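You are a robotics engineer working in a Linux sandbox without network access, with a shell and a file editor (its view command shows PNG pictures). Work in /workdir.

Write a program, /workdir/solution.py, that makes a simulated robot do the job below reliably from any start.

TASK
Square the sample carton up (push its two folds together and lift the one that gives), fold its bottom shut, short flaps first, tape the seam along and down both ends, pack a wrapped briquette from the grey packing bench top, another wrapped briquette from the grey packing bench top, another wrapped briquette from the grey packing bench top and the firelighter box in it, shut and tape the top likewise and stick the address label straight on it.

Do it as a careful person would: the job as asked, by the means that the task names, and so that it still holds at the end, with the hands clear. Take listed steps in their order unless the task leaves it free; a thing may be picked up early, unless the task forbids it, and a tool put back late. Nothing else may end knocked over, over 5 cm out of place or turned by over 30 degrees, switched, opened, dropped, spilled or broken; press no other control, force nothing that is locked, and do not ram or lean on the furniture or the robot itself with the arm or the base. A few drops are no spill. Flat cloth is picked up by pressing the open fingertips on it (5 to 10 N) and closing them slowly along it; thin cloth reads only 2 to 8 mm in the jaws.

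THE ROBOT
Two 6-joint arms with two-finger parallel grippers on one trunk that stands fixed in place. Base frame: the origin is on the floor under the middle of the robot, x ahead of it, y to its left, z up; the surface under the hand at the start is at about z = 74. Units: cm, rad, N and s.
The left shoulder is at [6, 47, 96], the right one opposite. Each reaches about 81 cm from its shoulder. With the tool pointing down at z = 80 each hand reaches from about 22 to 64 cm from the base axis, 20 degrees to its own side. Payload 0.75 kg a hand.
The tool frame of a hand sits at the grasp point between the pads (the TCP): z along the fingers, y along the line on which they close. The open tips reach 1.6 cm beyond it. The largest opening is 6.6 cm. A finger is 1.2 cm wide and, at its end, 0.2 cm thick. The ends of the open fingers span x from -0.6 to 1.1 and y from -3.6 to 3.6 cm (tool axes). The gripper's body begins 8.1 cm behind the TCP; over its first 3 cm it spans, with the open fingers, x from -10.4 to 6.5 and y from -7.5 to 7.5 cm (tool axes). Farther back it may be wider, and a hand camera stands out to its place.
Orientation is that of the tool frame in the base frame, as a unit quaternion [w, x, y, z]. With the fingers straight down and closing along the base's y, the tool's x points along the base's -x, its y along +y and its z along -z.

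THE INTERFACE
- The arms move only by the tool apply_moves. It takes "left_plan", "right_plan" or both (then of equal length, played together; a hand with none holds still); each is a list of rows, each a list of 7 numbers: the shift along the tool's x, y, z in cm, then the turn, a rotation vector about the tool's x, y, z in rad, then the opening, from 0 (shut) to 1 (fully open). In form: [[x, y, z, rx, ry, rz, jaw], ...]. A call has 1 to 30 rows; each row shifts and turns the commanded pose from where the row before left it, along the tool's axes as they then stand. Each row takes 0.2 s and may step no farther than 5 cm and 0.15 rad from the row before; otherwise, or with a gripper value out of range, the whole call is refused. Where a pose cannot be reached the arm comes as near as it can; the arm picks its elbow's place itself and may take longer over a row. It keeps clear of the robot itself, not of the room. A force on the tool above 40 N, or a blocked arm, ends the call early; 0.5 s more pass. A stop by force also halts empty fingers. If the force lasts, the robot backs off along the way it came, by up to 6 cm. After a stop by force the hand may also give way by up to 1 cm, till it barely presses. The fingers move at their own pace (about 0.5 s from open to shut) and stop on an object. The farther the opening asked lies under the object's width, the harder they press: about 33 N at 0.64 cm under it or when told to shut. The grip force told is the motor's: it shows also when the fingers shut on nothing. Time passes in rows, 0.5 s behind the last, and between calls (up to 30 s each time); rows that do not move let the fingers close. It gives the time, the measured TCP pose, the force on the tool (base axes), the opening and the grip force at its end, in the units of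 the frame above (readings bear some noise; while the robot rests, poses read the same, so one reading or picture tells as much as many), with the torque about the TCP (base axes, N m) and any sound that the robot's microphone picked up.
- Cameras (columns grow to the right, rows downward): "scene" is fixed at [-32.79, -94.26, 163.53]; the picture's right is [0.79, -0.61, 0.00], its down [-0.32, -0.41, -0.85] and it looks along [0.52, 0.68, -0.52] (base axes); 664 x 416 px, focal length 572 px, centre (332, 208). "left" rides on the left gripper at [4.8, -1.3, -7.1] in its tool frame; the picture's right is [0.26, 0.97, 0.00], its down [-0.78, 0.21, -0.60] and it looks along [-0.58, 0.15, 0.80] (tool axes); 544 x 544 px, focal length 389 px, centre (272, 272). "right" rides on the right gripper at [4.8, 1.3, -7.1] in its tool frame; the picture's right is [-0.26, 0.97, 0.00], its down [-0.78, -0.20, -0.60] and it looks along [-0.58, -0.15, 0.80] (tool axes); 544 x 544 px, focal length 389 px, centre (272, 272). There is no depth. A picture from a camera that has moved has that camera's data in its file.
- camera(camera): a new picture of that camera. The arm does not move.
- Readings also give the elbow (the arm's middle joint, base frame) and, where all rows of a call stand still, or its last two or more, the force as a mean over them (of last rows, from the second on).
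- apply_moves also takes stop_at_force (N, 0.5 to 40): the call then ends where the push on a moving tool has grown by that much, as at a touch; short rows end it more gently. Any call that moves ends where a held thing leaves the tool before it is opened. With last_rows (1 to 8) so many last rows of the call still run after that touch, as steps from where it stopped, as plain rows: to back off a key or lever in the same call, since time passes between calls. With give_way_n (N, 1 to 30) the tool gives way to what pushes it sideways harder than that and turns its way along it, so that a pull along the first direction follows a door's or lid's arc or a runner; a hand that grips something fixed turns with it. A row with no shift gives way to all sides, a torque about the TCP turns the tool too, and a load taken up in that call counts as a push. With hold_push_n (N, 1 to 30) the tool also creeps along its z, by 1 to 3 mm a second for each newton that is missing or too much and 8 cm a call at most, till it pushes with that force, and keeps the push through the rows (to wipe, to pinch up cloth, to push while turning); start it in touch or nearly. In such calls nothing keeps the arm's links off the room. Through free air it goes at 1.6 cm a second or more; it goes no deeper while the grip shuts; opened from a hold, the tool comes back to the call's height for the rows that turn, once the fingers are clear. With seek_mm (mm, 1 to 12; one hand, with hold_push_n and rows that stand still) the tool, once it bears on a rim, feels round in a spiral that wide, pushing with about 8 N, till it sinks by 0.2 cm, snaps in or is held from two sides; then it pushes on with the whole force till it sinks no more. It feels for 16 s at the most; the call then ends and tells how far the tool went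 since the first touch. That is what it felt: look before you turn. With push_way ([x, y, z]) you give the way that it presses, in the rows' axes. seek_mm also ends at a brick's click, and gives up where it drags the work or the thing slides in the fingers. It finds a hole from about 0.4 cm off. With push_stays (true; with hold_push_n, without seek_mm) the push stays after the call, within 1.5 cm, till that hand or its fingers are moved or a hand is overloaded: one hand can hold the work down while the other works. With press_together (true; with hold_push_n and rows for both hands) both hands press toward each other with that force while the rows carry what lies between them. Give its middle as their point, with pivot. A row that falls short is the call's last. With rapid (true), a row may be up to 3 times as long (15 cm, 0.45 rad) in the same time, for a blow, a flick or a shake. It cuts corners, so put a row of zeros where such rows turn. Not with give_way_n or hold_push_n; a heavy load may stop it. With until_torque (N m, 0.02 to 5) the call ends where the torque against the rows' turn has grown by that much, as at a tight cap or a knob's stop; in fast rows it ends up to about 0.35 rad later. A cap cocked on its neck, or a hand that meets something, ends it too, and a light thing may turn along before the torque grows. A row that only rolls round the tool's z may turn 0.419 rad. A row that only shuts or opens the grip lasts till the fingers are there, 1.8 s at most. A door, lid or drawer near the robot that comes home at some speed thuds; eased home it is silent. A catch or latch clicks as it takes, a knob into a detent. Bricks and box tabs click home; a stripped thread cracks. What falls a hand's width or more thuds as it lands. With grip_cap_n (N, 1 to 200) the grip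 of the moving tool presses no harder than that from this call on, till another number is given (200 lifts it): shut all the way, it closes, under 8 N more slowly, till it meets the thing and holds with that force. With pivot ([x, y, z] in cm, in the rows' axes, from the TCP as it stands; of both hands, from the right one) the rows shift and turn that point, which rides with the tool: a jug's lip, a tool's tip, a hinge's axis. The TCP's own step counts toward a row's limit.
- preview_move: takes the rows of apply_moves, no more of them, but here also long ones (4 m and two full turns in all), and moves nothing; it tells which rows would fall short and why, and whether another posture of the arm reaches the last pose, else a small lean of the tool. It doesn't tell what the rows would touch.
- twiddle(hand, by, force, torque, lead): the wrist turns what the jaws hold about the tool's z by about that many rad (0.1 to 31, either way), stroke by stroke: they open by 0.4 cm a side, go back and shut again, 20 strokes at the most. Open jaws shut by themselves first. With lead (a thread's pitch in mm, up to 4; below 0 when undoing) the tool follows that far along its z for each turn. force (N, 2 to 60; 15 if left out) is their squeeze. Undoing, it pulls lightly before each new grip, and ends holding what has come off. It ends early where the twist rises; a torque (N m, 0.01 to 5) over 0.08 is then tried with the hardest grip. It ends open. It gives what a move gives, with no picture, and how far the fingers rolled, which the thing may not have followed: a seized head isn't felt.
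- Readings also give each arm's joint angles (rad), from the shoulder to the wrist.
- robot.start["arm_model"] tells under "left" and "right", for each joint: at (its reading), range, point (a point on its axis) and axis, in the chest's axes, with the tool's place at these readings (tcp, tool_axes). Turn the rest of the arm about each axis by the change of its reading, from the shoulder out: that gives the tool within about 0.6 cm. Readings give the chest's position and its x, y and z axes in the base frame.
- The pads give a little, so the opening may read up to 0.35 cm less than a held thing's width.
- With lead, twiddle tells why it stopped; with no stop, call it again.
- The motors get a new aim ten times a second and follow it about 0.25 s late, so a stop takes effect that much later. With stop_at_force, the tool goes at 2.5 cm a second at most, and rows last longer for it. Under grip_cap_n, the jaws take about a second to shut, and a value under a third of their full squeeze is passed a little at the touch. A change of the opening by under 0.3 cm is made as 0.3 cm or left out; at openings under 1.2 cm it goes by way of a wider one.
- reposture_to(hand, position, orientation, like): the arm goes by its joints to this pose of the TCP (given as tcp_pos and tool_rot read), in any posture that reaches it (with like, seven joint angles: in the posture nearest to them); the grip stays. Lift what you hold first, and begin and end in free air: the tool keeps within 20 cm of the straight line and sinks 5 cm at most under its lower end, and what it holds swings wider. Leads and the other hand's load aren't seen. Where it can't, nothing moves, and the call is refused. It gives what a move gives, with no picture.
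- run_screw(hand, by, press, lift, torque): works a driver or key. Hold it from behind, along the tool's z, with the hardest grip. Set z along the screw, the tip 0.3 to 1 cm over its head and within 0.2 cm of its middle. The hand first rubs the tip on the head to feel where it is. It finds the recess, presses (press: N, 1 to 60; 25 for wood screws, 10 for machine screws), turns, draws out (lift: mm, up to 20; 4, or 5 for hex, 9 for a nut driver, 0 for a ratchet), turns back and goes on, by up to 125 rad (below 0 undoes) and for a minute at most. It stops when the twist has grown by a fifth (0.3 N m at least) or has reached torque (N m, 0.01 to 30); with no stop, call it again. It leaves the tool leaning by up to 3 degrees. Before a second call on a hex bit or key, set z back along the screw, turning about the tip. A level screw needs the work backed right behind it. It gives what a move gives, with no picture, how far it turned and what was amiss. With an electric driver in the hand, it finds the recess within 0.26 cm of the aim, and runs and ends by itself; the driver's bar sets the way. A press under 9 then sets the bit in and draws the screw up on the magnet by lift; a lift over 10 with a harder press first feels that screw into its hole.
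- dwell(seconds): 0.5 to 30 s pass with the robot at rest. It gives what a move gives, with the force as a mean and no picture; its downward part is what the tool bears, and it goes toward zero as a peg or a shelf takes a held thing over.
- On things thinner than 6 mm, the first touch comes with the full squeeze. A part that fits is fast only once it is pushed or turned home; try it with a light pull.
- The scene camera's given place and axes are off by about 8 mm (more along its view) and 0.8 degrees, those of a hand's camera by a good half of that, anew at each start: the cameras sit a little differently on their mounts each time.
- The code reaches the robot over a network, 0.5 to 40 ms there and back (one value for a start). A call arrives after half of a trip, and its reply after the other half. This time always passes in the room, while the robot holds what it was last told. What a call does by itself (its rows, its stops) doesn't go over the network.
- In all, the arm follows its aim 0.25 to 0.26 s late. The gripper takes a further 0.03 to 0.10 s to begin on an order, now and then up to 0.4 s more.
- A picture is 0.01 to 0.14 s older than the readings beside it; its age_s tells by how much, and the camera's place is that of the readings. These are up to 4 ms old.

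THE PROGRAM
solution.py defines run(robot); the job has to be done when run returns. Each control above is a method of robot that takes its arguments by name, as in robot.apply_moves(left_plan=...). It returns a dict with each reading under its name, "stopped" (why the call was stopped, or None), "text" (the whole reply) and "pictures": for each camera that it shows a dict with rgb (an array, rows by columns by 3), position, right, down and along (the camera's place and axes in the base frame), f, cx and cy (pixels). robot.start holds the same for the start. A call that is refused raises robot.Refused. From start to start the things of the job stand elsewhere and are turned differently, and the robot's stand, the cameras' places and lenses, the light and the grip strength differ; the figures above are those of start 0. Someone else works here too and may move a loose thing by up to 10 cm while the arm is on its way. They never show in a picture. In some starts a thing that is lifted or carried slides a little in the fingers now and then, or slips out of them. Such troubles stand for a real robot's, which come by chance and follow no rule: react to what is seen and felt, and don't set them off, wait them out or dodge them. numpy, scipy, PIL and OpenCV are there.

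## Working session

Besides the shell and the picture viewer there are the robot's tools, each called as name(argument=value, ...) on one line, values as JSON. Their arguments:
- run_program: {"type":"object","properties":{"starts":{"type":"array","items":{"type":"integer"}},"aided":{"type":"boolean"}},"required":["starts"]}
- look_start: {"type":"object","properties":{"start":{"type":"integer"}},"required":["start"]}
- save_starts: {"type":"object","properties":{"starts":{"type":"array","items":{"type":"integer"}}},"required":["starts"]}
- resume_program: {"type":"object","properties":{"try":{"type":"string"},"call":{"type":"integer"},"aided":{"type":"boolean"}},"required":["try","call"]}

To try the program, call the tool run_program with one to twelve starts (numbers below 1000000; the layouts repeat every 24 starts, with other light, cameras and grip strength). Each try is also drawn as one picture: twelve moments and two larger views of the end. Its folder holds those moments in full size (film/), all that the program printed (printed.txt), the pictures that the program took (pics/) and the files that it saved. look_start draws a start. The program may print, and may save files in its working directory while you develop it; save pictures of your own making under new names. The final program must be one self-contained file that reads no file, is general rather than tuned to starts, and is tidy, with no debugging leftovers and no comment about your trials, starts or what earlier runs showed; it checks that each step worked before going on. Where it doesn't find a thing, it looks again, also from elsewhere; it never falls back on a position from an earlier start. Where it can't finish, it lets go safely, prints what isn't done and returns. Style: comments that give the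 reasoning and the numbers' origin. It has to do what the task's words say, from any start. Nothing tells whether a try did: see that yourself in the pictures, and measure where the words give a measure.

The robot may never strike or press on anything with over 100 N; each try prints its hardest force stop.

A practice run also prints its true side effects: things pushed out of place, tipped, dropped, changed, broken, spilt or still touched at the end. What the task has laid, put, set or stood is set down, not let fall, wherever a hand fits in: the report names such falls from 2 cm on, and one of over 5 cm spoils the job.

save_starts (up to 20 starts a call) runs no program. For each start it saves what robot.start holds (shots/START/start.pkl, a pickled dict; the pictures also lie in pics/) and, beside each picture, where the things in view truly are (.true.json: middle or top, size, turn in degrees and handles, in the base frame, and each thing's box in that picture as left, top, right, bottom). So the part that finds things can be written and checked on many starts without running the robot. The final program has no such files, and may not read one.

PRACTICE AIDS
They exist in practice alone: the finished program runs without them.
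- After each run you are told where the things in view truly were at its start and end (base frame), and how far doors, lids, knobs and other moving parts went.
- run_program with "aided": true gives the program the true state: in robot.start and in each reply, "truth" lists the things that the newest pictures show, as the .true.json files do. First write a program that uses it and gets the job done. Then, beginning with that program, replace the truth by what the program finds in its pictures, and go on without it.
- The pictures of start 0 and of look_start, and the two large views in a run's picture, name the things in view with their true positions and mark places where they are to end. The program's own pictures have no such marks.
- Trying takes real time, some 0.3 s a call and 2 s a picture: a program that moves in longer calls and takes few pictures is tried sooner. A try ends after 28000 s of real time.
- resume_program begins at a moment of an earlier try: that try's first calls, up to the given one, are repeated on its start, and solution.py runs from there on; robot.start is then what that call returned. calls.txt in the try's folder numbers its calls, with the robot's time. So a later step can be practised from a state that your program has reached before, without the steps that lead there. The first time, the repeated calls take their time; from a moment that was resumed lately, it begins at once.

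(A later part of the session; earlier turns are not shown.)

```bash
cd /workdir && cat src2/e_view.py src2/f_find.py
```

```text
# ----------------------------------------------------------------------------------------------
# Pictures: colour classes, a coarse search from above, and a fine fit of outlines
# ----------------------------------------------------------------------------------------------

# Corners of a finger as its own camera sees it (tool frame, y outward from the pad).
FINGER_OUTLINE = vec((-.4, 0, 1.7), (.9, 0, 1.7), (.9, .4, 1.7), (3.2, .4, -4.3), (3.2, 3, -4.3),
                     (3.2, 4.5, -7), (-3, 4.5, -9), (-3, .3, -4.3), (-3, .3, -9), (3, .3, -7.5))
RING = np.array([heading(a) for a in range(0, 360, 20)])


def ramp(value, low, high):
    return np.clip((value - low) / (high - low), 0, 1)


# Colour classes, from the logarithms of red over blue (warm), of red over green (red) and of the
# brightness (light), each counted from the grey bench's. Ratios do not change with shade or
# exposure. Warm and red measure 0.55 and 0.2 on card, 1.3 and 0.45 on tape, 1.7 and 0.75 on the
# firelighter box, 1.1 and 1.0 on the gun's plastic.
COLOURS = {
    "warm": lambda warm, red, light: ramp(warm, .2, .42),
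    "card": lambda warm, red, light: ramp(warm, .2, .42) * ramp(warm, 1.1, .85),
    "orange": lambda warm, red, light: ramp(warm, .8, 1.05) * ramp(warm - red, .3, .5),
    "red": lambda warm, red, light: ramp(red, .3, .7) * ramp(warm - red, .65, .35),
    "solid": lambda warm, red, light: np.minimum(ramp(warm, .15, .45) + ramp(light, .1, -1.5), 1),
    "light": lambda warm, red, light: np.clip(light, -1, 1.2),
}


class View:
    """A picture from a hand's camera, and which part of it the robot itself leaves free."""

    def __init__(self, picture, arm, q, gap, other):
        self.arm, self.q, self.gap, self.other = arm, q, gap, other
        self.f, self.centre = picture["f"], vec(picture["cx"], picture["cy"]) - .5
        self.rgb = cv2.GaussianBlur(picture["rgb"].astype(np.float32), (0, 0), .7)
        self.kinds = {}
        self.place()
        self.mask()

    def place(self):
        self.pose = self.arm.tool(self.q) @ self.arm.camera

    def mask(self):
        hidden = np.zeros(self.rgb.shape[:2], np.uint8)
        parts = [self.arm.tool(self.q) @ ((FINGER_OUTLINE + self.gap / 2 * Y) * vec(1, side, 1))
                 for side in (1, -1)]
        for centre, radius in zip(self.other[0][0], self.other[1] + .6):
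            if (centre - self.pose.p) @ self.pose.z > radius + .5:
                parts.append(Pose(centre, axes(centre - self.pose.p, self.pose.x)) @ (radius * RING))
        for part in parts:
            cv2.fillConvexPoly(hidden, cv2.convexHull(self.project(part).astype(np.int32)), 1)
        self.free = 1 - cv2.dilate(hidden, np.ones((17, 17), np.uint8))

    def project(self, points):
        local = (points - self.pose.p) @ self.pose.R
        return self.centre + self.f * local[..., :2] / np.maximum(local[..., 2:], .5)

    def sees(self, point):
        column, row = self.project(point).astype(int)
        return 0 <= min(row, column) and max(row, column) < len(self.free) and self.free[row, column]

    def tones(self):
        red, green, blue = np.log(self.rgb + 6).transpose(2, 0, 1)  # 6 tames the grain in the dark
        return np.array([red - blue, red - green, green])

    def kind(self, colour):
        if colour not in self.kinds:
            warm, red, light = self.tones()
            light -= np.median(light[self.free > 0])  # the cameras expose each picture anew
            self.kinds[colour] = np.float32(
                COLOURS[colour](warm - self.arm.cast[0], red - self.arm.cast[1], light))
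        return self.kinds[colour]

    def sample(self, colour, pixels):
        """The colour class at a 2-d array of pixels, and whether they are free."""
        pixels = np.float32(pixels)
        return (cv2.remap(self.kind(colour), pixels, None, cv2.INTER_LINEAR),
                cv2.remap(self.free, pixels, None, cv2.INTER_NEAREST) > 0)

    def outline(self, solids, colour, reach):
        """Look, within `reach` pixels of the outline of convex solids, for where a colour ends.

        Gives points of the outline as mixes of the solids' corners, their outward normals, the
        edge's place along these, and the number of points at which it was looked for.
        """
        corners, first, mixes, normals = self.project(np.vstack(solids)), 0, [], []
        covered = np.zeros_like(self.free)
        for solid in solids:
            own = np.float32(corners[first:first + len(solid)])
            a = first + cv2.convexHull(own, returnPoints=False)[:, 0]
            b, first = np.roll(a, -1), first + len(solid)
            cv2.fillConvexPoly(covered, np.int32(corners[a].round()), 1)
            if ((solid - self.pose.p) @ self.pose.z).min() > 1:
                ends = np.r_[0, np.cumsum(norm(corners[b] - corners[a]))]
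                k, t = np.divmod(np.interp(np.arange(4, ends[-1], 8), ends, range(len(ends))), 1)
                a, b, pick = a[k.astype(int)], b[k.astype(int)], np.eye(len(corners))
                mixes += list(pick[a] + t[:, None] * (pick[b] - pick[a]))
                normals += list(unit(corners[b] - corners[a])[:, ::-1] * (1, -1))
        mixes, normals = np.array(mixes + [np.zeros(len(corners))]), vec(*normals, (0, 0))
        steps = np.arange(-reach - 3, reach + 3.1, .5)
        lines = (mixes @ corners)[:, None] + steps[:, None] * normals[:, None]
        value, free = self.sample(colour, lines)
        inside = cv2.remap(covered, np.float32(lines), None, cv2.INTER_NEAREST)
        sought = (free[:, abs(steps) <= 3].all(1) & ~inside[:, abs(steps - 4) <= 2].any(1)
                  & ((mixes @ np.vstack(solids))[:, 0] > 18.5))  # the robot's plate hides the rest
        drop = -gaussian_filter1d(value, 2, order=1) * minimum_filter1d(free, 13)
        best = (drop * (1 - .4 * abs(steps) / reach)).argmax(1)
        found = sought & (drop.max(1) > .06)  # a sharp, full step drops by 0.2
        places = (lines[np.arange(len(best)), best] * normals).sum(1)
        return mixes[found], normals[found], places[found], sought.sum()


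def fit(views, shape, colour, guess, spread, reaches=(24, 16, 10, 6, 4)):
    """Fit the numbers of shape(numbers), a list of convex solids, to its outlines in the views.

    Gauss-Newton with Cauchy weights; `spread` tells how far each number may be from its guess.
    Also gives the share of the outline that was found in place, and the numbers' uncertainty.
    """
    moved, each = np.zeros(len(guess)), np.eye(len(guess))
    for reach in reaches:
        solids = shape(guess + moved * spread)
        edges = [view.outline(solids, colour, reach) for view in views]

        def misses(change):
            corners = np.vstack(shape(guess + (moved + change) * spread))
            return np.concatenate([(view.project(mixes @ corners) * normals).sum(1) - places
                                   for view, (mixes, normals, places, _) in zip(views, edges)])

        miss, step = misses(0), 0 * moved
        slopes = np.column_stack([(misses(.01 * e) - miss) / .01 for e in each])
        for width in np.linspace(reach, reach / 5, 8):
            # Neighbouring points err alike, so each counts as good to a few pixels only.
            weighted = slopes.T / (1 + ((miss + slopes @ step) / width) ** 2) / (1 + reach / 3) ** 2
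            spreads = np.linalg.inv(weighted @ slopes + each)
            step = -spreads @ (weighted @ miss + moved)
        moved = moved + step
    share = (abs(misses(0)) < 2).sum() / (10 + sum(edge[3] for edge in edges))
    return guess + moved * spread, share, spread * np.sqrt(np.diag(spreads))


# The bench as a map with cells of 0.5 cm.
CELL = .5
MAP = np.stack(np.meshgrid(np.arange(10, 85, CELL), np.arange(-70, 95, CELL), 0, indexing="ij"),
               -1)[:, :, 0]


def from_above(views, colour, z, unseen=.25):
    """The map of a colour class at height z, each cell mainly from the nearest camera."""
    total, weight = unseen * 1e-9, 1e-9
    for view in views:
        value, free = view.sample(colour, view.project(MAP + z * Z))
        near = free * (MAP[..., 0] > 18) * (30 / norm(MAP + z * Z - view.pose.p)) ** 12
        total, weight = total + near * value, weight + near
    return np.float32(total / weight)


def search(layers, bearings, allowed=1.0):
    """Where a pattern fits best. Gives its score (1 at most), place and bearing.

    Each layer is a map and a pattern(u, v), which is 1 where the map should be high, -1 where
    it should be low and else 0, in the thing's own axes.
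    """
    u, v = np.meshgrid(*[np.arange(-26, 26.1, CELL)] * 2, indexing="ij")
    best = (-9, MAP[0, 0], 0)
    for b in bearings:
        score = 0
        for plan, pattern in layers:
            signs = pattern(u * cos(b) + v * sin(b), v * cos(b) - u * sin(b))
            kernel = (signs > 0) / (signs > 0).sum() - (signs < 0) / (signs < 0).sum()
            score = score + cv2.filter2D(plan, -1, np.float32(kernel)) * allowed / len(layers)
        if score.max() > best[0]:
            best = score.max(), MAP[np.unravel_index(score.argmax(), score.shape)], b
    return best


def patch(half_u, half_v, rim, at=(0, 0), rounded=0.0):
    """The pattern of a rectangle, grown by `rounded`, within a rim of another colour."""
    def pattern(u, v):
        out = np.hypot(np.maximum(abs(u - at[0]) - half_u, 0), np.maximum(abs(v - at[1]) - half_v, 0))
        return 2 * (out <= rounded) - (out < rounded + rim)
    return pattern


def corners_of(box):
    return box[0] @ (box[1] * vec(*itertools.product((-1, 1), repeat=3)))


def flat_carton(x, y, degrees):
    return Carton(Pose((x, y, BENCH + .56), axes(heading(degrees - 90), y=Z)), 2)


def find_flat_carton(views):
    # The carton is always laid out across the bench, with its top flaps away from the packer.
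    score, p, b = search([(from_above(views, "card", BENCH + 1), patch(18.5, 12.65, 2.5))],
                         range(30, 151, 3))
    if score < .45:
        raise Trouble("the flat carton is not to be seen")
    return vec(p[0], p[1], b)


def calibrate(arms, views, guess):
    """Fit both arms' errors, and the flat carton's place, to the carton's outlines.

    The spreads are those that the task gives for the cameras' mounts; those of the joints and
    shoulders are what such fits find.
    """
    spread = np.r_[np.radians([1, .3, .3, 3, 1.5, 2.5]), .5, .5, .25, [.006] * 3, [.5] * 3]

    def shape(numbers):
        for arm, own in zip(arms, numbers[3:].reshape(-1, 15)):
            arm.offset, arm.shift = own[:6], own[6:9]
            arm.camera = Pose(arm.mount.p + own[12:], rot(own[9:12]) @ arm.mount.R)
        for view in views:
            view.place()
        return [corners_of(box) for box in flat_carton(*numbers[:3]).panels()]

    numbers, share, _ = fit(views, shape, "warm", np.r_[guess, np.zeros(15 * len(arms))],
                            np.r_[3, 3, 6, np.tile(spread, len(arms))],
                            (60, 45, 30, 20, 12, 8, 5, 4))
    if share < .6:
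        shape(0 * numbers)
        raise Trouble("the pictures of the flat carton do not agree")
    for view in views:
        view.mask()
    return flat_carton(*numbers[:3])


def fit_carton(views, guess):
    """The carton's place, skew and upper flaps, from a near guess; and the share of outline found."""
    def carton(numbers):
        new = guess.moved(vec(*numbers[:2], 0), numbers[2])
        new.skew += numbers[3]
        if new.up:
            new.flaps[new.up] += numbers[4:]
        else:
            new.pose.p[2] = BENCH + BOARD + WIDTH / 2 * sin(new.skew)
        return new

    loose = np.where(guess.flaps[guess.up or TOP] == 90, .1, (15, 8, 15, 8))  # 90 is held shut
    skew = .1 if guess.skew < 3 or guess.up == TOP else 3 if guess.up else 10
    numbers, share, _ = fit(views, lambda n: [corners_of(box) for box in carton(n).panels()], "warm",
                            np.zeros(8), np.r_[2, 2, 8, skew, loose])
    numbers[4:] *= loose > 1
    return carton(numbers), share


def place_carton(views, guess):
    """Shift and turn a guess, by up to 14 cm and 40 degrees, till most of it looks like card."""
    shifts = vec(*itertools.product(np.arange(-14, 15), np.arange(-14, 15), [0]))
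    best = -1, guess
    for degrees in range(-40, 41, 5):
        points = guess.moved(0, degrees).points()[None] + shifts[:, None]
        seen = [view.sample("warm", view.project(points)) for view in views]
        score = sum(np.where(free, value, .8).mean(1) for value, free in seen)
        if score.max() > best[0]:
            best = score.max(), guess.moved(shifts[score.argmax()], degrees)
    return best[1]


class Kind:
    """How a kind of thing is found, and the room it takes, in its own frame at height z.

    marks: (colour, height, pattern) for the search; solids, colour: for the fit of its outline;
    boxes: pairs of opposite corners.
    """

    def __init__(self, z, marks, bearings, solids, colour, boxes):
        self.z, self.marks, self.bearings = z, marks, bearings
        self.solids, self.colour, self.boxes = solids, colour, boxes

    def blocks(self, pose):
        return [block(pose, *corners) for corners in self.boxes]

    def refine(self, views, p, degrees):
        views = sorted(views, key=lambda view: not view.sees(p) or norm(view.pose.p - p) / 999)[:4]
        numbers, share, _ = fit(views, lambda n: [flat(n, n[2], self.z) @ s for s in self.solids],
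                                self.colour, vec(p[0], p[1], degrees), vec(1, 1, 8), (12, 8, 5, 4))
        return flat(numbers, numbers[2], self.z), share

    def find(self, views, allowed):
        layers = [(from_above(views, colour, z), pattern) for colour, z, pattern in self.marks]
        for _ in range(4):
            score, p, degrees = search(layers, self.bearings, allowed)
            if score < .36:
                break
            pose, share = self.refine(views, p + self.z * Z, degrees)
            if share > .25 and score + share > .8:
                return pose
            allowed = allowed & (norm(MAP - p) > 4)
        return None


def brick(low, high):
    return corners_of(block(Pose(), low, high))


BRIQUETTE = Kind(BENCH + 1.9, [("card", 76.4, patch(4.6, 1.6, 1.5)), ("solid", 76, patch(6, 1.9, 1.5))],
                 range(0, 180, 10),
                 [np.vstack([r * RING[:, ::-1] + u * X
                             for u, r in ((-5.9, 1.4), (-4.7, 1.9), (4.7, 1.9), (5.9, 1.4))])],
                 "solid", [((-6, -1.9, -1.9), (6, 1.9, 1.9))])
FIRELIGHTERS = Kind(BENCH + 1.5, [("orange", 76.5, patch(4.5, 2.5, 2)), ("solid", 76, patch(4.5, 2.5, 2))],
                    range(0, 180, 10), [brick((-4.5, -2.5, -1.5), (4.5, 2.5, 1.5))],
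                    "solid", [((-4.5, -2.5, -1.5), (4.5, 2.5, 1.5))])
# The gun lies on its side: x runs from the handle's middle to the head, y toward the tape roll.
TAPE_GUN = Kind(BENCH + 2.9, [("red", 78, patch(6.3, 1.1, 1.5, (.3, 0))),
                              ("red", 79.3, patch(0, 0, 1.5, (13.2, 2.5), 3.75))],
                range(-180, 180, 6),
                [brick((-5.75, -.95, -1.55), (7, .95, 1.55)), 3.63 * RING + vec(12.95, 2.7, 2.4)],
                "red", [((-6, -1.2, -2), (8, 1.2, 2)), ((7.8, -3, -2.9), (18.6, 7.8, 2.9)),
                        ((17, -4.9, -2.9), (24.3, 2, 2.6))])
# The label lies on its dark feeder, and its -x end stands out over the feeder's front.
LABEL = Kind(BENCH + 7.5, [("light", 81.5, patch(5.7, 3.8, 2))], range(-85, 86, 6),
             [brick((-5.7, -3.8, -.02), (5.7, 3.8, 0))],
             "light", [((-3.5, -6, -7.5), (8.5, 6, 0)), ((-5.7, -3.8, -.3), (0, 3.8, .1))])
GOODS = ["first briquette", "second briquette", "third briquette", "firelighter box"]
KINDS = {"tape gun": TAPE_GUN, "label": LABEL, GOODS[3]: FIRELIGHTERS,
         **dict.fromkeys(GOODS[:3], BRIQUETTE)}


def away_from(boxes, distance, z=BENCH + 1):
    """The cells of the map that are at least so far from the boxes."""
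    return box_distance(MAP + z * Z, boxes) > distance


def find_room(views):
    """The bench's front edge, the map's cells where things may lie, and the fixed things."""
    # A wooden bench with other work adjoins on the right, and a wall 119 cm to the left of that.
    wood = np.median(from_above(views, "warm", BENCH, 1)[36:90], axis=0) > .5
    right = MAP[0, np.argmin(np.convolve(wood, np.ones(20))[19:] > 0), 1]
    along = MAP[0, :, 1] - right
    light = from_above(views, "light", BENCH, 0)
    rise = np.roll(light, -2, axis=0) - np.roll(light, 2, axis=0)
    edge = np.median(rise[20:52, abs(along - 50) < 50], axis=1)  # the floor before it is dark
    front = MAP[20 + edge.argmax(), 0, 0] + .5 if edge.max() > .3 else 18.0
    # The leaflet is 42 cm wide and leans back by 28 degrees from a bright, straight foot.
    _, p, degrees = search([(ramp(rise, .1, .3), patch(.8, 21, 2))], range(-16, 17, 2),
                           (abs(MAP[..., 0] - front - 41) < 14) & (abs(along - 65) < 35))
    foot = flat(p, degrees)
    usable = (abs(along - 60) < 58) & away_from([block(foot, (0, -30, 0), (50, 30, 9))], 1.5)
    return front, usable, {
        "leaflet": [block(foot @ Pose(R=about(Y, 28)), (0, -22, 0), (16, 22, 30.5))],
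        "room": [block(Pose(), (0, -150, 0), (150, right - 2, 90)),
                 block(Pose(), (-50, right + 118, 0), (150, 150, 250)),
                 block(Pose(), (front + 59, -150, 0), (150, 150, 250))]}
```

```bash
cd /workdir && cat src2/g_look.py src2/z_dev.py mk.py go dry.py dry0.py
```

```text
# ----------------------------------------------------------------------------------------------
# Looking for the things
# ----------------------------------------------------------------------------------------------

def camera_pose(picture):
    return Pose(picture["position"], axes(picture["along"], x=picture["right"]))


class Looker(Mover):
    def __init__(self, robot):
        super().__init__(robot)
        self.things = {}  # the poses of the loose things on the bench
        self.front = self.usable = None  # the bench's front edge, and its free part on the map
        self.carton = None
        self.carton_was = []  # what else the carton may be like, if the last move of it failed

    def shoot(self, hand):
        arm, other = self.arms[hand], OTHER[hand]
        picture = self.robot.camera(camera=hand)["pictures"][hand]
        # The picture's own pose is newer than the last move's readings.
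        read = camera_pose(picture) @ arm.mount.inv()
        q = Arm(hand).solve(read.p[None], read.R[None], self.joints(hand)[3])[0]
        return View(picture, arm, q, self.opening(hand), self.hull(other, self.joints(other)))

    def viewpoint(self, hand, at, eye, roll):
        """The open hand's pose that shows `at` above the picture's middle, clear of the fingers."""
        arm = self.arms[hand]
        sight = axes(arm.camera.z - .2 * arm.camera.y, x=X)
        R = axes(at - eye, x=unit(arm.shoulder - eye) - Z) @ about(Z, roll) @ sight.T
        return {hand: [Aim(placed(R, arm.camera.p, eye), OPEN)]}

    def look(self, hand, at, eye):
        """A picture of a place from `eye`, or from as near to that as there is room."""
        easy = vec(28, 25 * self.arms[hand].side, 114)

        def way(part, roll):
            return self.viewpoint(hand, at, eye + part * (easy - eye), roll)

        options = itertools.product((0, .15, .3, .5, .75, 1), (0, 35, -35, 70, -70))
        self.begin(way(*self.choose("look", options, way, enough=2.5)))
        self.wait(.5)
        return self.shoot(hand)

    def overview(self, x=37):
        """Pictures of the whole bench from above."""
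        return [self.look(hand, vec(x, y, BENCH), vec(x - 9, eye, 115))
                for hand, y, eye in (("left", 62, 53), ("left", 34, 35), ("left", 8, 14),
                                     ("right", 0, -7), ("right", -20, -24), ("right", -40, -41))]

    def circle(self, hand, at):
        """Pictures of a place from seven postures that differ as much as the room allows."""
        postures, chosen, views = [], [self.arms[hand].q], []
        self.park(OTHER[hand])
        for eye in self.random.uniform((19, -30, 98), (55, 60, 122), (600, 3)):
            if 27 < norm(eye - at) < 55 and unit(eye - at)[2] > .5:
                room, paths = self.rate(self.viewpoint(hand, at, eye, self.random.uniform(-150, 150)), 3)
                postures += list(paths[hand]) if room > 3 else []
        for _ in range(min(7, len(postures))):
            apart = norm((np.array(postures)[:, None] - chosen) * vec(2, 2, 2, 1, 1.5, .6))
            chosen.append(postures[apart.min(1).argmax()])
        del chosen[0]
        while chosen:
            with contextlib.suppress(Trouble):  # one posture less does no harm
                self.travel(hand, chosen.pop(norm(chosen - self.arms[hand].q).argmin()))
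                self.wait(.5)
                views.append(self.shoot(hand))
        return views

    def survey(self):
        """Calibrate the arms on the flat carton, and find everything."""
        # Till more is known, keep above all that may stand on the bench and before the leaflet.
        self.world["room"] = [block(Pose(), (x, y, 0), (150, 150, z)) for x, y, z in
                              ((0, -150, 88), (56, -150, 102), (75, -150, 200), (-50, 68, 200))]
        for hand in HANDS:
            if self.arms[hand].mount is None:
                mount = self.where(hand).inv() @ camera_pose(self.robot.start["pictures"][hand])
                self.arms[hand].mount = self.arms[hand].camera = mount
        for hand in HANDS:
            self.settle(hand)
        self.park("right")
        views = self.overview(37 + self.random.uniform(-2, 2))
        for arm in self.arms.values():  # the bench makes up the bluer half of these pictures
            tones = np.hstack([view.tones()[:2, view.free > 0] for view in views if view.arm is arm])
            arm.cast = np.median(tones[:, tones[0] < np.median(tones[0])], axis=1)
        guess = find_flat_carton(views)
        for hand in HANDS[::-1]:
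            views += self.circle(hand, vec(guess[0], guess[1], BENCH))
        self.note_carton(calibrate(list(self.arms.values()), views, guess))
        self.front, self.usable, fixed = find_room(views)
        self.world.update(fixed)
        for name in KINDS:
            self.note(name, KINDS[name].find(views, self.free_cells(name)))
        for name in KINDS:
            if name not in self.things:
                self.seek(name)

    def note(self, name, pose):
        """Record where a thing lies on the bench, or with None that it is not there."""
        self.things.pop(name, None)
        self.world.pop(name, None)
        if pose is not None:
            self.things[name], self.world[name] = pose, KINDS[name].blocks(pose)

    def note_carton(self, carton, *instead):
        self.carton, self.carton_was, self.world["carton"] = carton, list(instead), carton.panels()

    def boxes(self, *but):
        return [box for name, boxes in self.world.items() if name not in ("bench", *but) for box in boxes]

    def free_cells(self, name, distance=1.5):
        return self.usable & away_from(self.boxes(name), distance)

    def seek(self, name):
        """Look for a thing all over the bench, then from other places."""
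        for x in (40, 32):
            self.note(name, KINDS[name].find(self.overview(x), self.free_cells(name)))
            if name in self.things:
                return
        raise Trouble(f"the {name} is not to be seen")

    def see(self, name, hand):
        """Look at a thing again: it may have rolled, or someone may have moved it."""
        for height, radius in ((27, 13), (41, 24)) if name in self.things else ():
            p = self.things[name].p
            view = self.look(hand, p, p + height * Z + 8 * unit(self.arms[hand].shoulder - p))
            pose = KINDS[name].find([view], self.free_cells(name) & (norm((MAP - p)[..., :2]) < radius))
            if pose is not None:
                return self.note(name, pose)
        return self.seek(name)

    def see_carton(self):
        """Look at the carton from both ends, and from higher up if it is not as expected."""
        lid, views, guesses = self.carton.lid, [], [self.carton] + self.carton_was
        for eyes in (((-28, -6, 17), (24, 11, 19)), ((-26, 4, 30), (8, 14, 34))):
            views += [self.look(hand, self.carton.pose.p, lid @ eye)
                      for hand, eye in zip(HANDS[::-1], eyes) if not len(self.arms[hand].load)]
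            fits = [fit_carton(views, guess) for guess in guesses]
            if max(share for _, share in fits) < .7:
                fits += [fit_carton(views, place_carton(views, guess)) for guess in guesses]
            carton, share = max(fits, key=lambda found: found[1])
            if share > (.7 if len(views) < 3 else .5):
                self.note_carton(carton)
                return views
        raise Trouble("the carton is not to be made out")


# ---- development hooks (never part of the final file)
import pickle, time, copy
np.set_printoptions(precision=2, suppress=True, linewidth=170)
def plain(o):
    if isinstance(o,Pose): return ('Pose',o.p,o.R)
    if type(o).__name__ in globals() and hasattr(o,'__dict__') and type(o).__module__==Pose.__module__: return ('Obj',type(o).__name__,plain(o.__dict__))
    if isinstance(o,dict): return {k:plain(v) for k,v in o.items()}
    if isinstance(o,(list,tuple)): return type(o)(plain(v) for v in o)
    return copy.deepcopy(o)
def unplain(o):
    if isinstance(o,tuple) and len(o)==3 and isinstance(o[0],str):
        if o[0]=='Pose': return Pose(o[1],o[2])
        if o[0]=='Obj':
            x=object.__new__(globals()[o[1]]);x.__dict__.update(unplain(o[2]));return x
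    if isinstance(o,dict): return {k:unplain(v) for k,v in o.items()}
    if isinstance(o,(list,tuple)): return type(o)(unplain(v) for v in o)
    return o
class Spy:
    def __init__(s,robot):
        s._r=robot;s.start=robot.start;s.Refused=robot.Refused;s.n=0;s.log=[];s.pics=[];s.states={};s.job=None;s.truth={};s.verbose=True
        s.take(robot.start)
    def take(s,r):
        s.fresh={}
        for t in r.get('truth') or []: s.fresh.setdefault(t['name'].replace('sample carton ',''),t)
        s.truth.update(s.fresh)
    def __getattr__(s,name):
        def call(**kw):
            r=getattr(s._r,name)(**kw);s.n+=1;j=s.job
            s.states[s.n]=plain({k:v for k,v in j.__dict__.items() if k not in('robot','reply','views','shots')})
            if name=='camera':
                pic=dict(r['pictures'][kw['camera']]);s.take(r)
                pic.update(cam=kw['camera'],n=s.n,truth=r.get('truth'),read={k:v for k,v in j.reply.items() if k not in('pictures','truth','text','arm_model')});s.pics.append(pic)
            else:
                s.log.append((s.n,name,{k:v for k,v in r.items() if k not in('pictures','truth','text')}))
                extra={k:v for k,v in r.items() if not k.startswith(('left_','right_','chest')) and k not in('t','text','truth','pictures','stopped') and 'allow' not in k and 'stop' not in k}
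                for h in HANDS:
                    if h+'_plan' in kw and (s.verbose or r['stopped'] or extra):
                        a=j.arms[h];m=a.tool(np.delete(r[h+'_joint angles'],2));c=a.tool()
                        print(f'#{s.n} {h[0]}',c.p.round(1),'d',(m.p-c.p).round(1),'r%.1f'%np.degrees(norm(rotvec(m.R.T@c.R))),'F',np.round(r[h+'_ft_force']),'g',r[h+'_finger_gap'],(r['stopped'] or '')[:90],extra or '')
                if name=='reposture_to' and s.n>2: print(f'#{s.n} reposture',kw['hand'],np.array(j.reply[kw['hand']+'_joint angles'])-kw['like'])
            return r
        return call
def angles(j,*cams):
    s=j.robot;T={}
    for c in cams: s.camera(camera=c);T.update(s.fresh)
    if not cams: T=s.fresh
    s.last=T
    d={''.join(w[0] for w in k.split()[:2]):t['now'] for k,t in T.items() if 'now' in t}
    w=d.pop('bw',None);w=None if w is None else round(180-w,1);w=d.pop('lw',w);w=d.pop('rw',w)
    print('   #%d wall'%s.n,w,' '.join(f'{k}={v:.0f}' for k,v in sorted(d.items(),key=lambda kv:kv[0][::-1])),*[(t.get('centre',t.get('top')),t.get('yaw'),t.get('tilt')) for k,t in T.items() if k in('sample carton',)])
STATE=None
def run(robot):
    spy=Spy(robot);j=spy.job=globals().get('Job',Mover)(spy)
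    try:
        if STATE:
            spy.n=STATE[0];j.__dict__.update(unplain(STATE[1]))
            for a in j.arms.values(): a.__dict__.setdefault('push',np.zeros(6))
            if 'left_tcp_pos' not in j.reply: j.reply=spy.dwell(seconds=.5)
        main(j)
    finally: pickle.dump(dict(log=spy.log,pics=spy.pics,states=spy.states),open('log.pkl','wb'))
def usecal(j,st=18):
    C={18:(([.12,.1,-.3,.07,.72,2.3],[.14,.03,-.18]),([.39,.06,.18,-1.08,-.07,1.4],[.13,-.1,-.18]))}[st]
    for h,c in zip(HANDS,C): j.arms[h].offset=np.radians(c[0]);j.arms[h].shift=vec(*c[1])
import sys,pickle,glob,os
# mk.py [final] exp/x.py [run[:start] call]
a=sys.argv[1:];files=[x for x in a if x.endswith('.py')];rest=[x for x in a if not x.endswith('.py') and x!='final']
src=sorted(glob.glob('/workdir/src2/*.py'))
if 'final' in a: src=[s for s in src if 'z_dev' not in s]
t=''.join(open(f).read() for f in src)+''.join('\n'+open(f).read() for f in files)
if rest:
    r=rest[0].split(':');d=glob.glob(f'/workdir/runs/{int(r[0]):03d}_start{r[1] if len(r)>1 else "*"}')[0]
    st=pickle.load(open(d+'/log.pkl','rb'))['states'][int(rest[1])]
    t+=f'\nSTATE=pickle.loads({pickle.dumps((int(rest[1]),st))!r})\n'
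open('/workdir/solution.py','w').write(t)
#!/bin/bash
# go exp.py RUN CALL
python3 mk.py exp/w.py "$@" && ./py dry.py "${@: -2}" 2>&1 | tail -${T:-25}
# dry.py RUN CALL : run solution.py against an ideal robot that shows the truth as of that call
import sys,runpy,pickle,glob,os,numpy as np
r=sys.argv[1].split(':');L=pickle.load(open(glob.glob(f'/workdir/runs/{int(r[0]):03d}_start{r[1] if len(r)>1 else "*"}')[0]+'/log.pkl','rb'));N=int(sys.argv[2])
G={'__name__':'sol'};exec(compile(open('/workdir/solution.py').read(),'solution.py','exec'),G);os.chdir('/workdir/tmp')
spy=[]
old=G['Spy'].__init__
def init(s,r): old(s,r);s.verbose=False;spy.append(s)
G['Spy'].__init__=init
oa=G['angles']
def ang(j,*c):
    T={}
    for k in c: j.robot.camera(camera=k);T.update(j.robot.fresh)
    j.robot.last=T
G['angles']=ang
class R:
    class Refused(Exception): pass
    start=[x[2] for x in L['log'] if x[0]<=N][-1]
    def camera(s,camera):
        p=([p for p in L['pics'] if p['n']<=N and p['cam']==camera] or L['pics'])[-1];return dict(pictures={camera:p},truth=p['truth'])
    def any(s,**kw):
        j=spy[0].job;o=dict(s.start);o['stopped']=None
        for h,a in j.arms.items():
            o[h+'_joint angles']=np.insert(a.q,2,0);o[h+'_finger_gap']=a.gap
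            for row in kw.get(h+'_plan',[]): assert np.linalg.norm(row[:3])<=5 and np.linalg.norm(row[3:6])<=.15,row
        return o
    apply_moves=dwell=reposture_to=any
G['run'](R());print('dry ok',spy[0].n)
import sys,pickle,os,numpy as np,time
S=pickle.load(open(f'/workdir/shots/{sys.argv[1]}/start.pkl','rb'))
G={'__name__':'sol'};exec(compile(open('/workdir/solution.py').read(),'solution.py','exec'),G);os.chdir('/workdir/tmp')
import json
S['truth']=json.load(open(f'/workdir/shots/{sys.argv[1]}/pics/000_scene.true.json'))
if isinstance(S['truth'],dict): S['truth']=S['truth']['things']
spy=[];old=G['Spy'].__init__
def init(s,r): old(s,r);s.verbose=False;spy.append(s)
G['Spy'].__init__=init
class R:
    class Refused(Exception): pass
    start=S
    def camera(s,camera): print(spy[0].job.arms[camera].q);return dict(pictures=S['pictures'],truth=S['truth'])
    def any(s,**kw):
        j=spy[0].job;o=dict(s.start);o['stopped']=None;o.pop('arm_model')
        for h,a in j.arms.items():
            if a.q is not None: o[h+'_joint angles']=np.insert(a.q,2,0);o[h+'_finger_gap']=a.gap
        return o
    apply_moves=dwell=reposture_to=any
t=time.time();G['run'](R());print('dry ok',spy[0].n,time.time()-t)
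```

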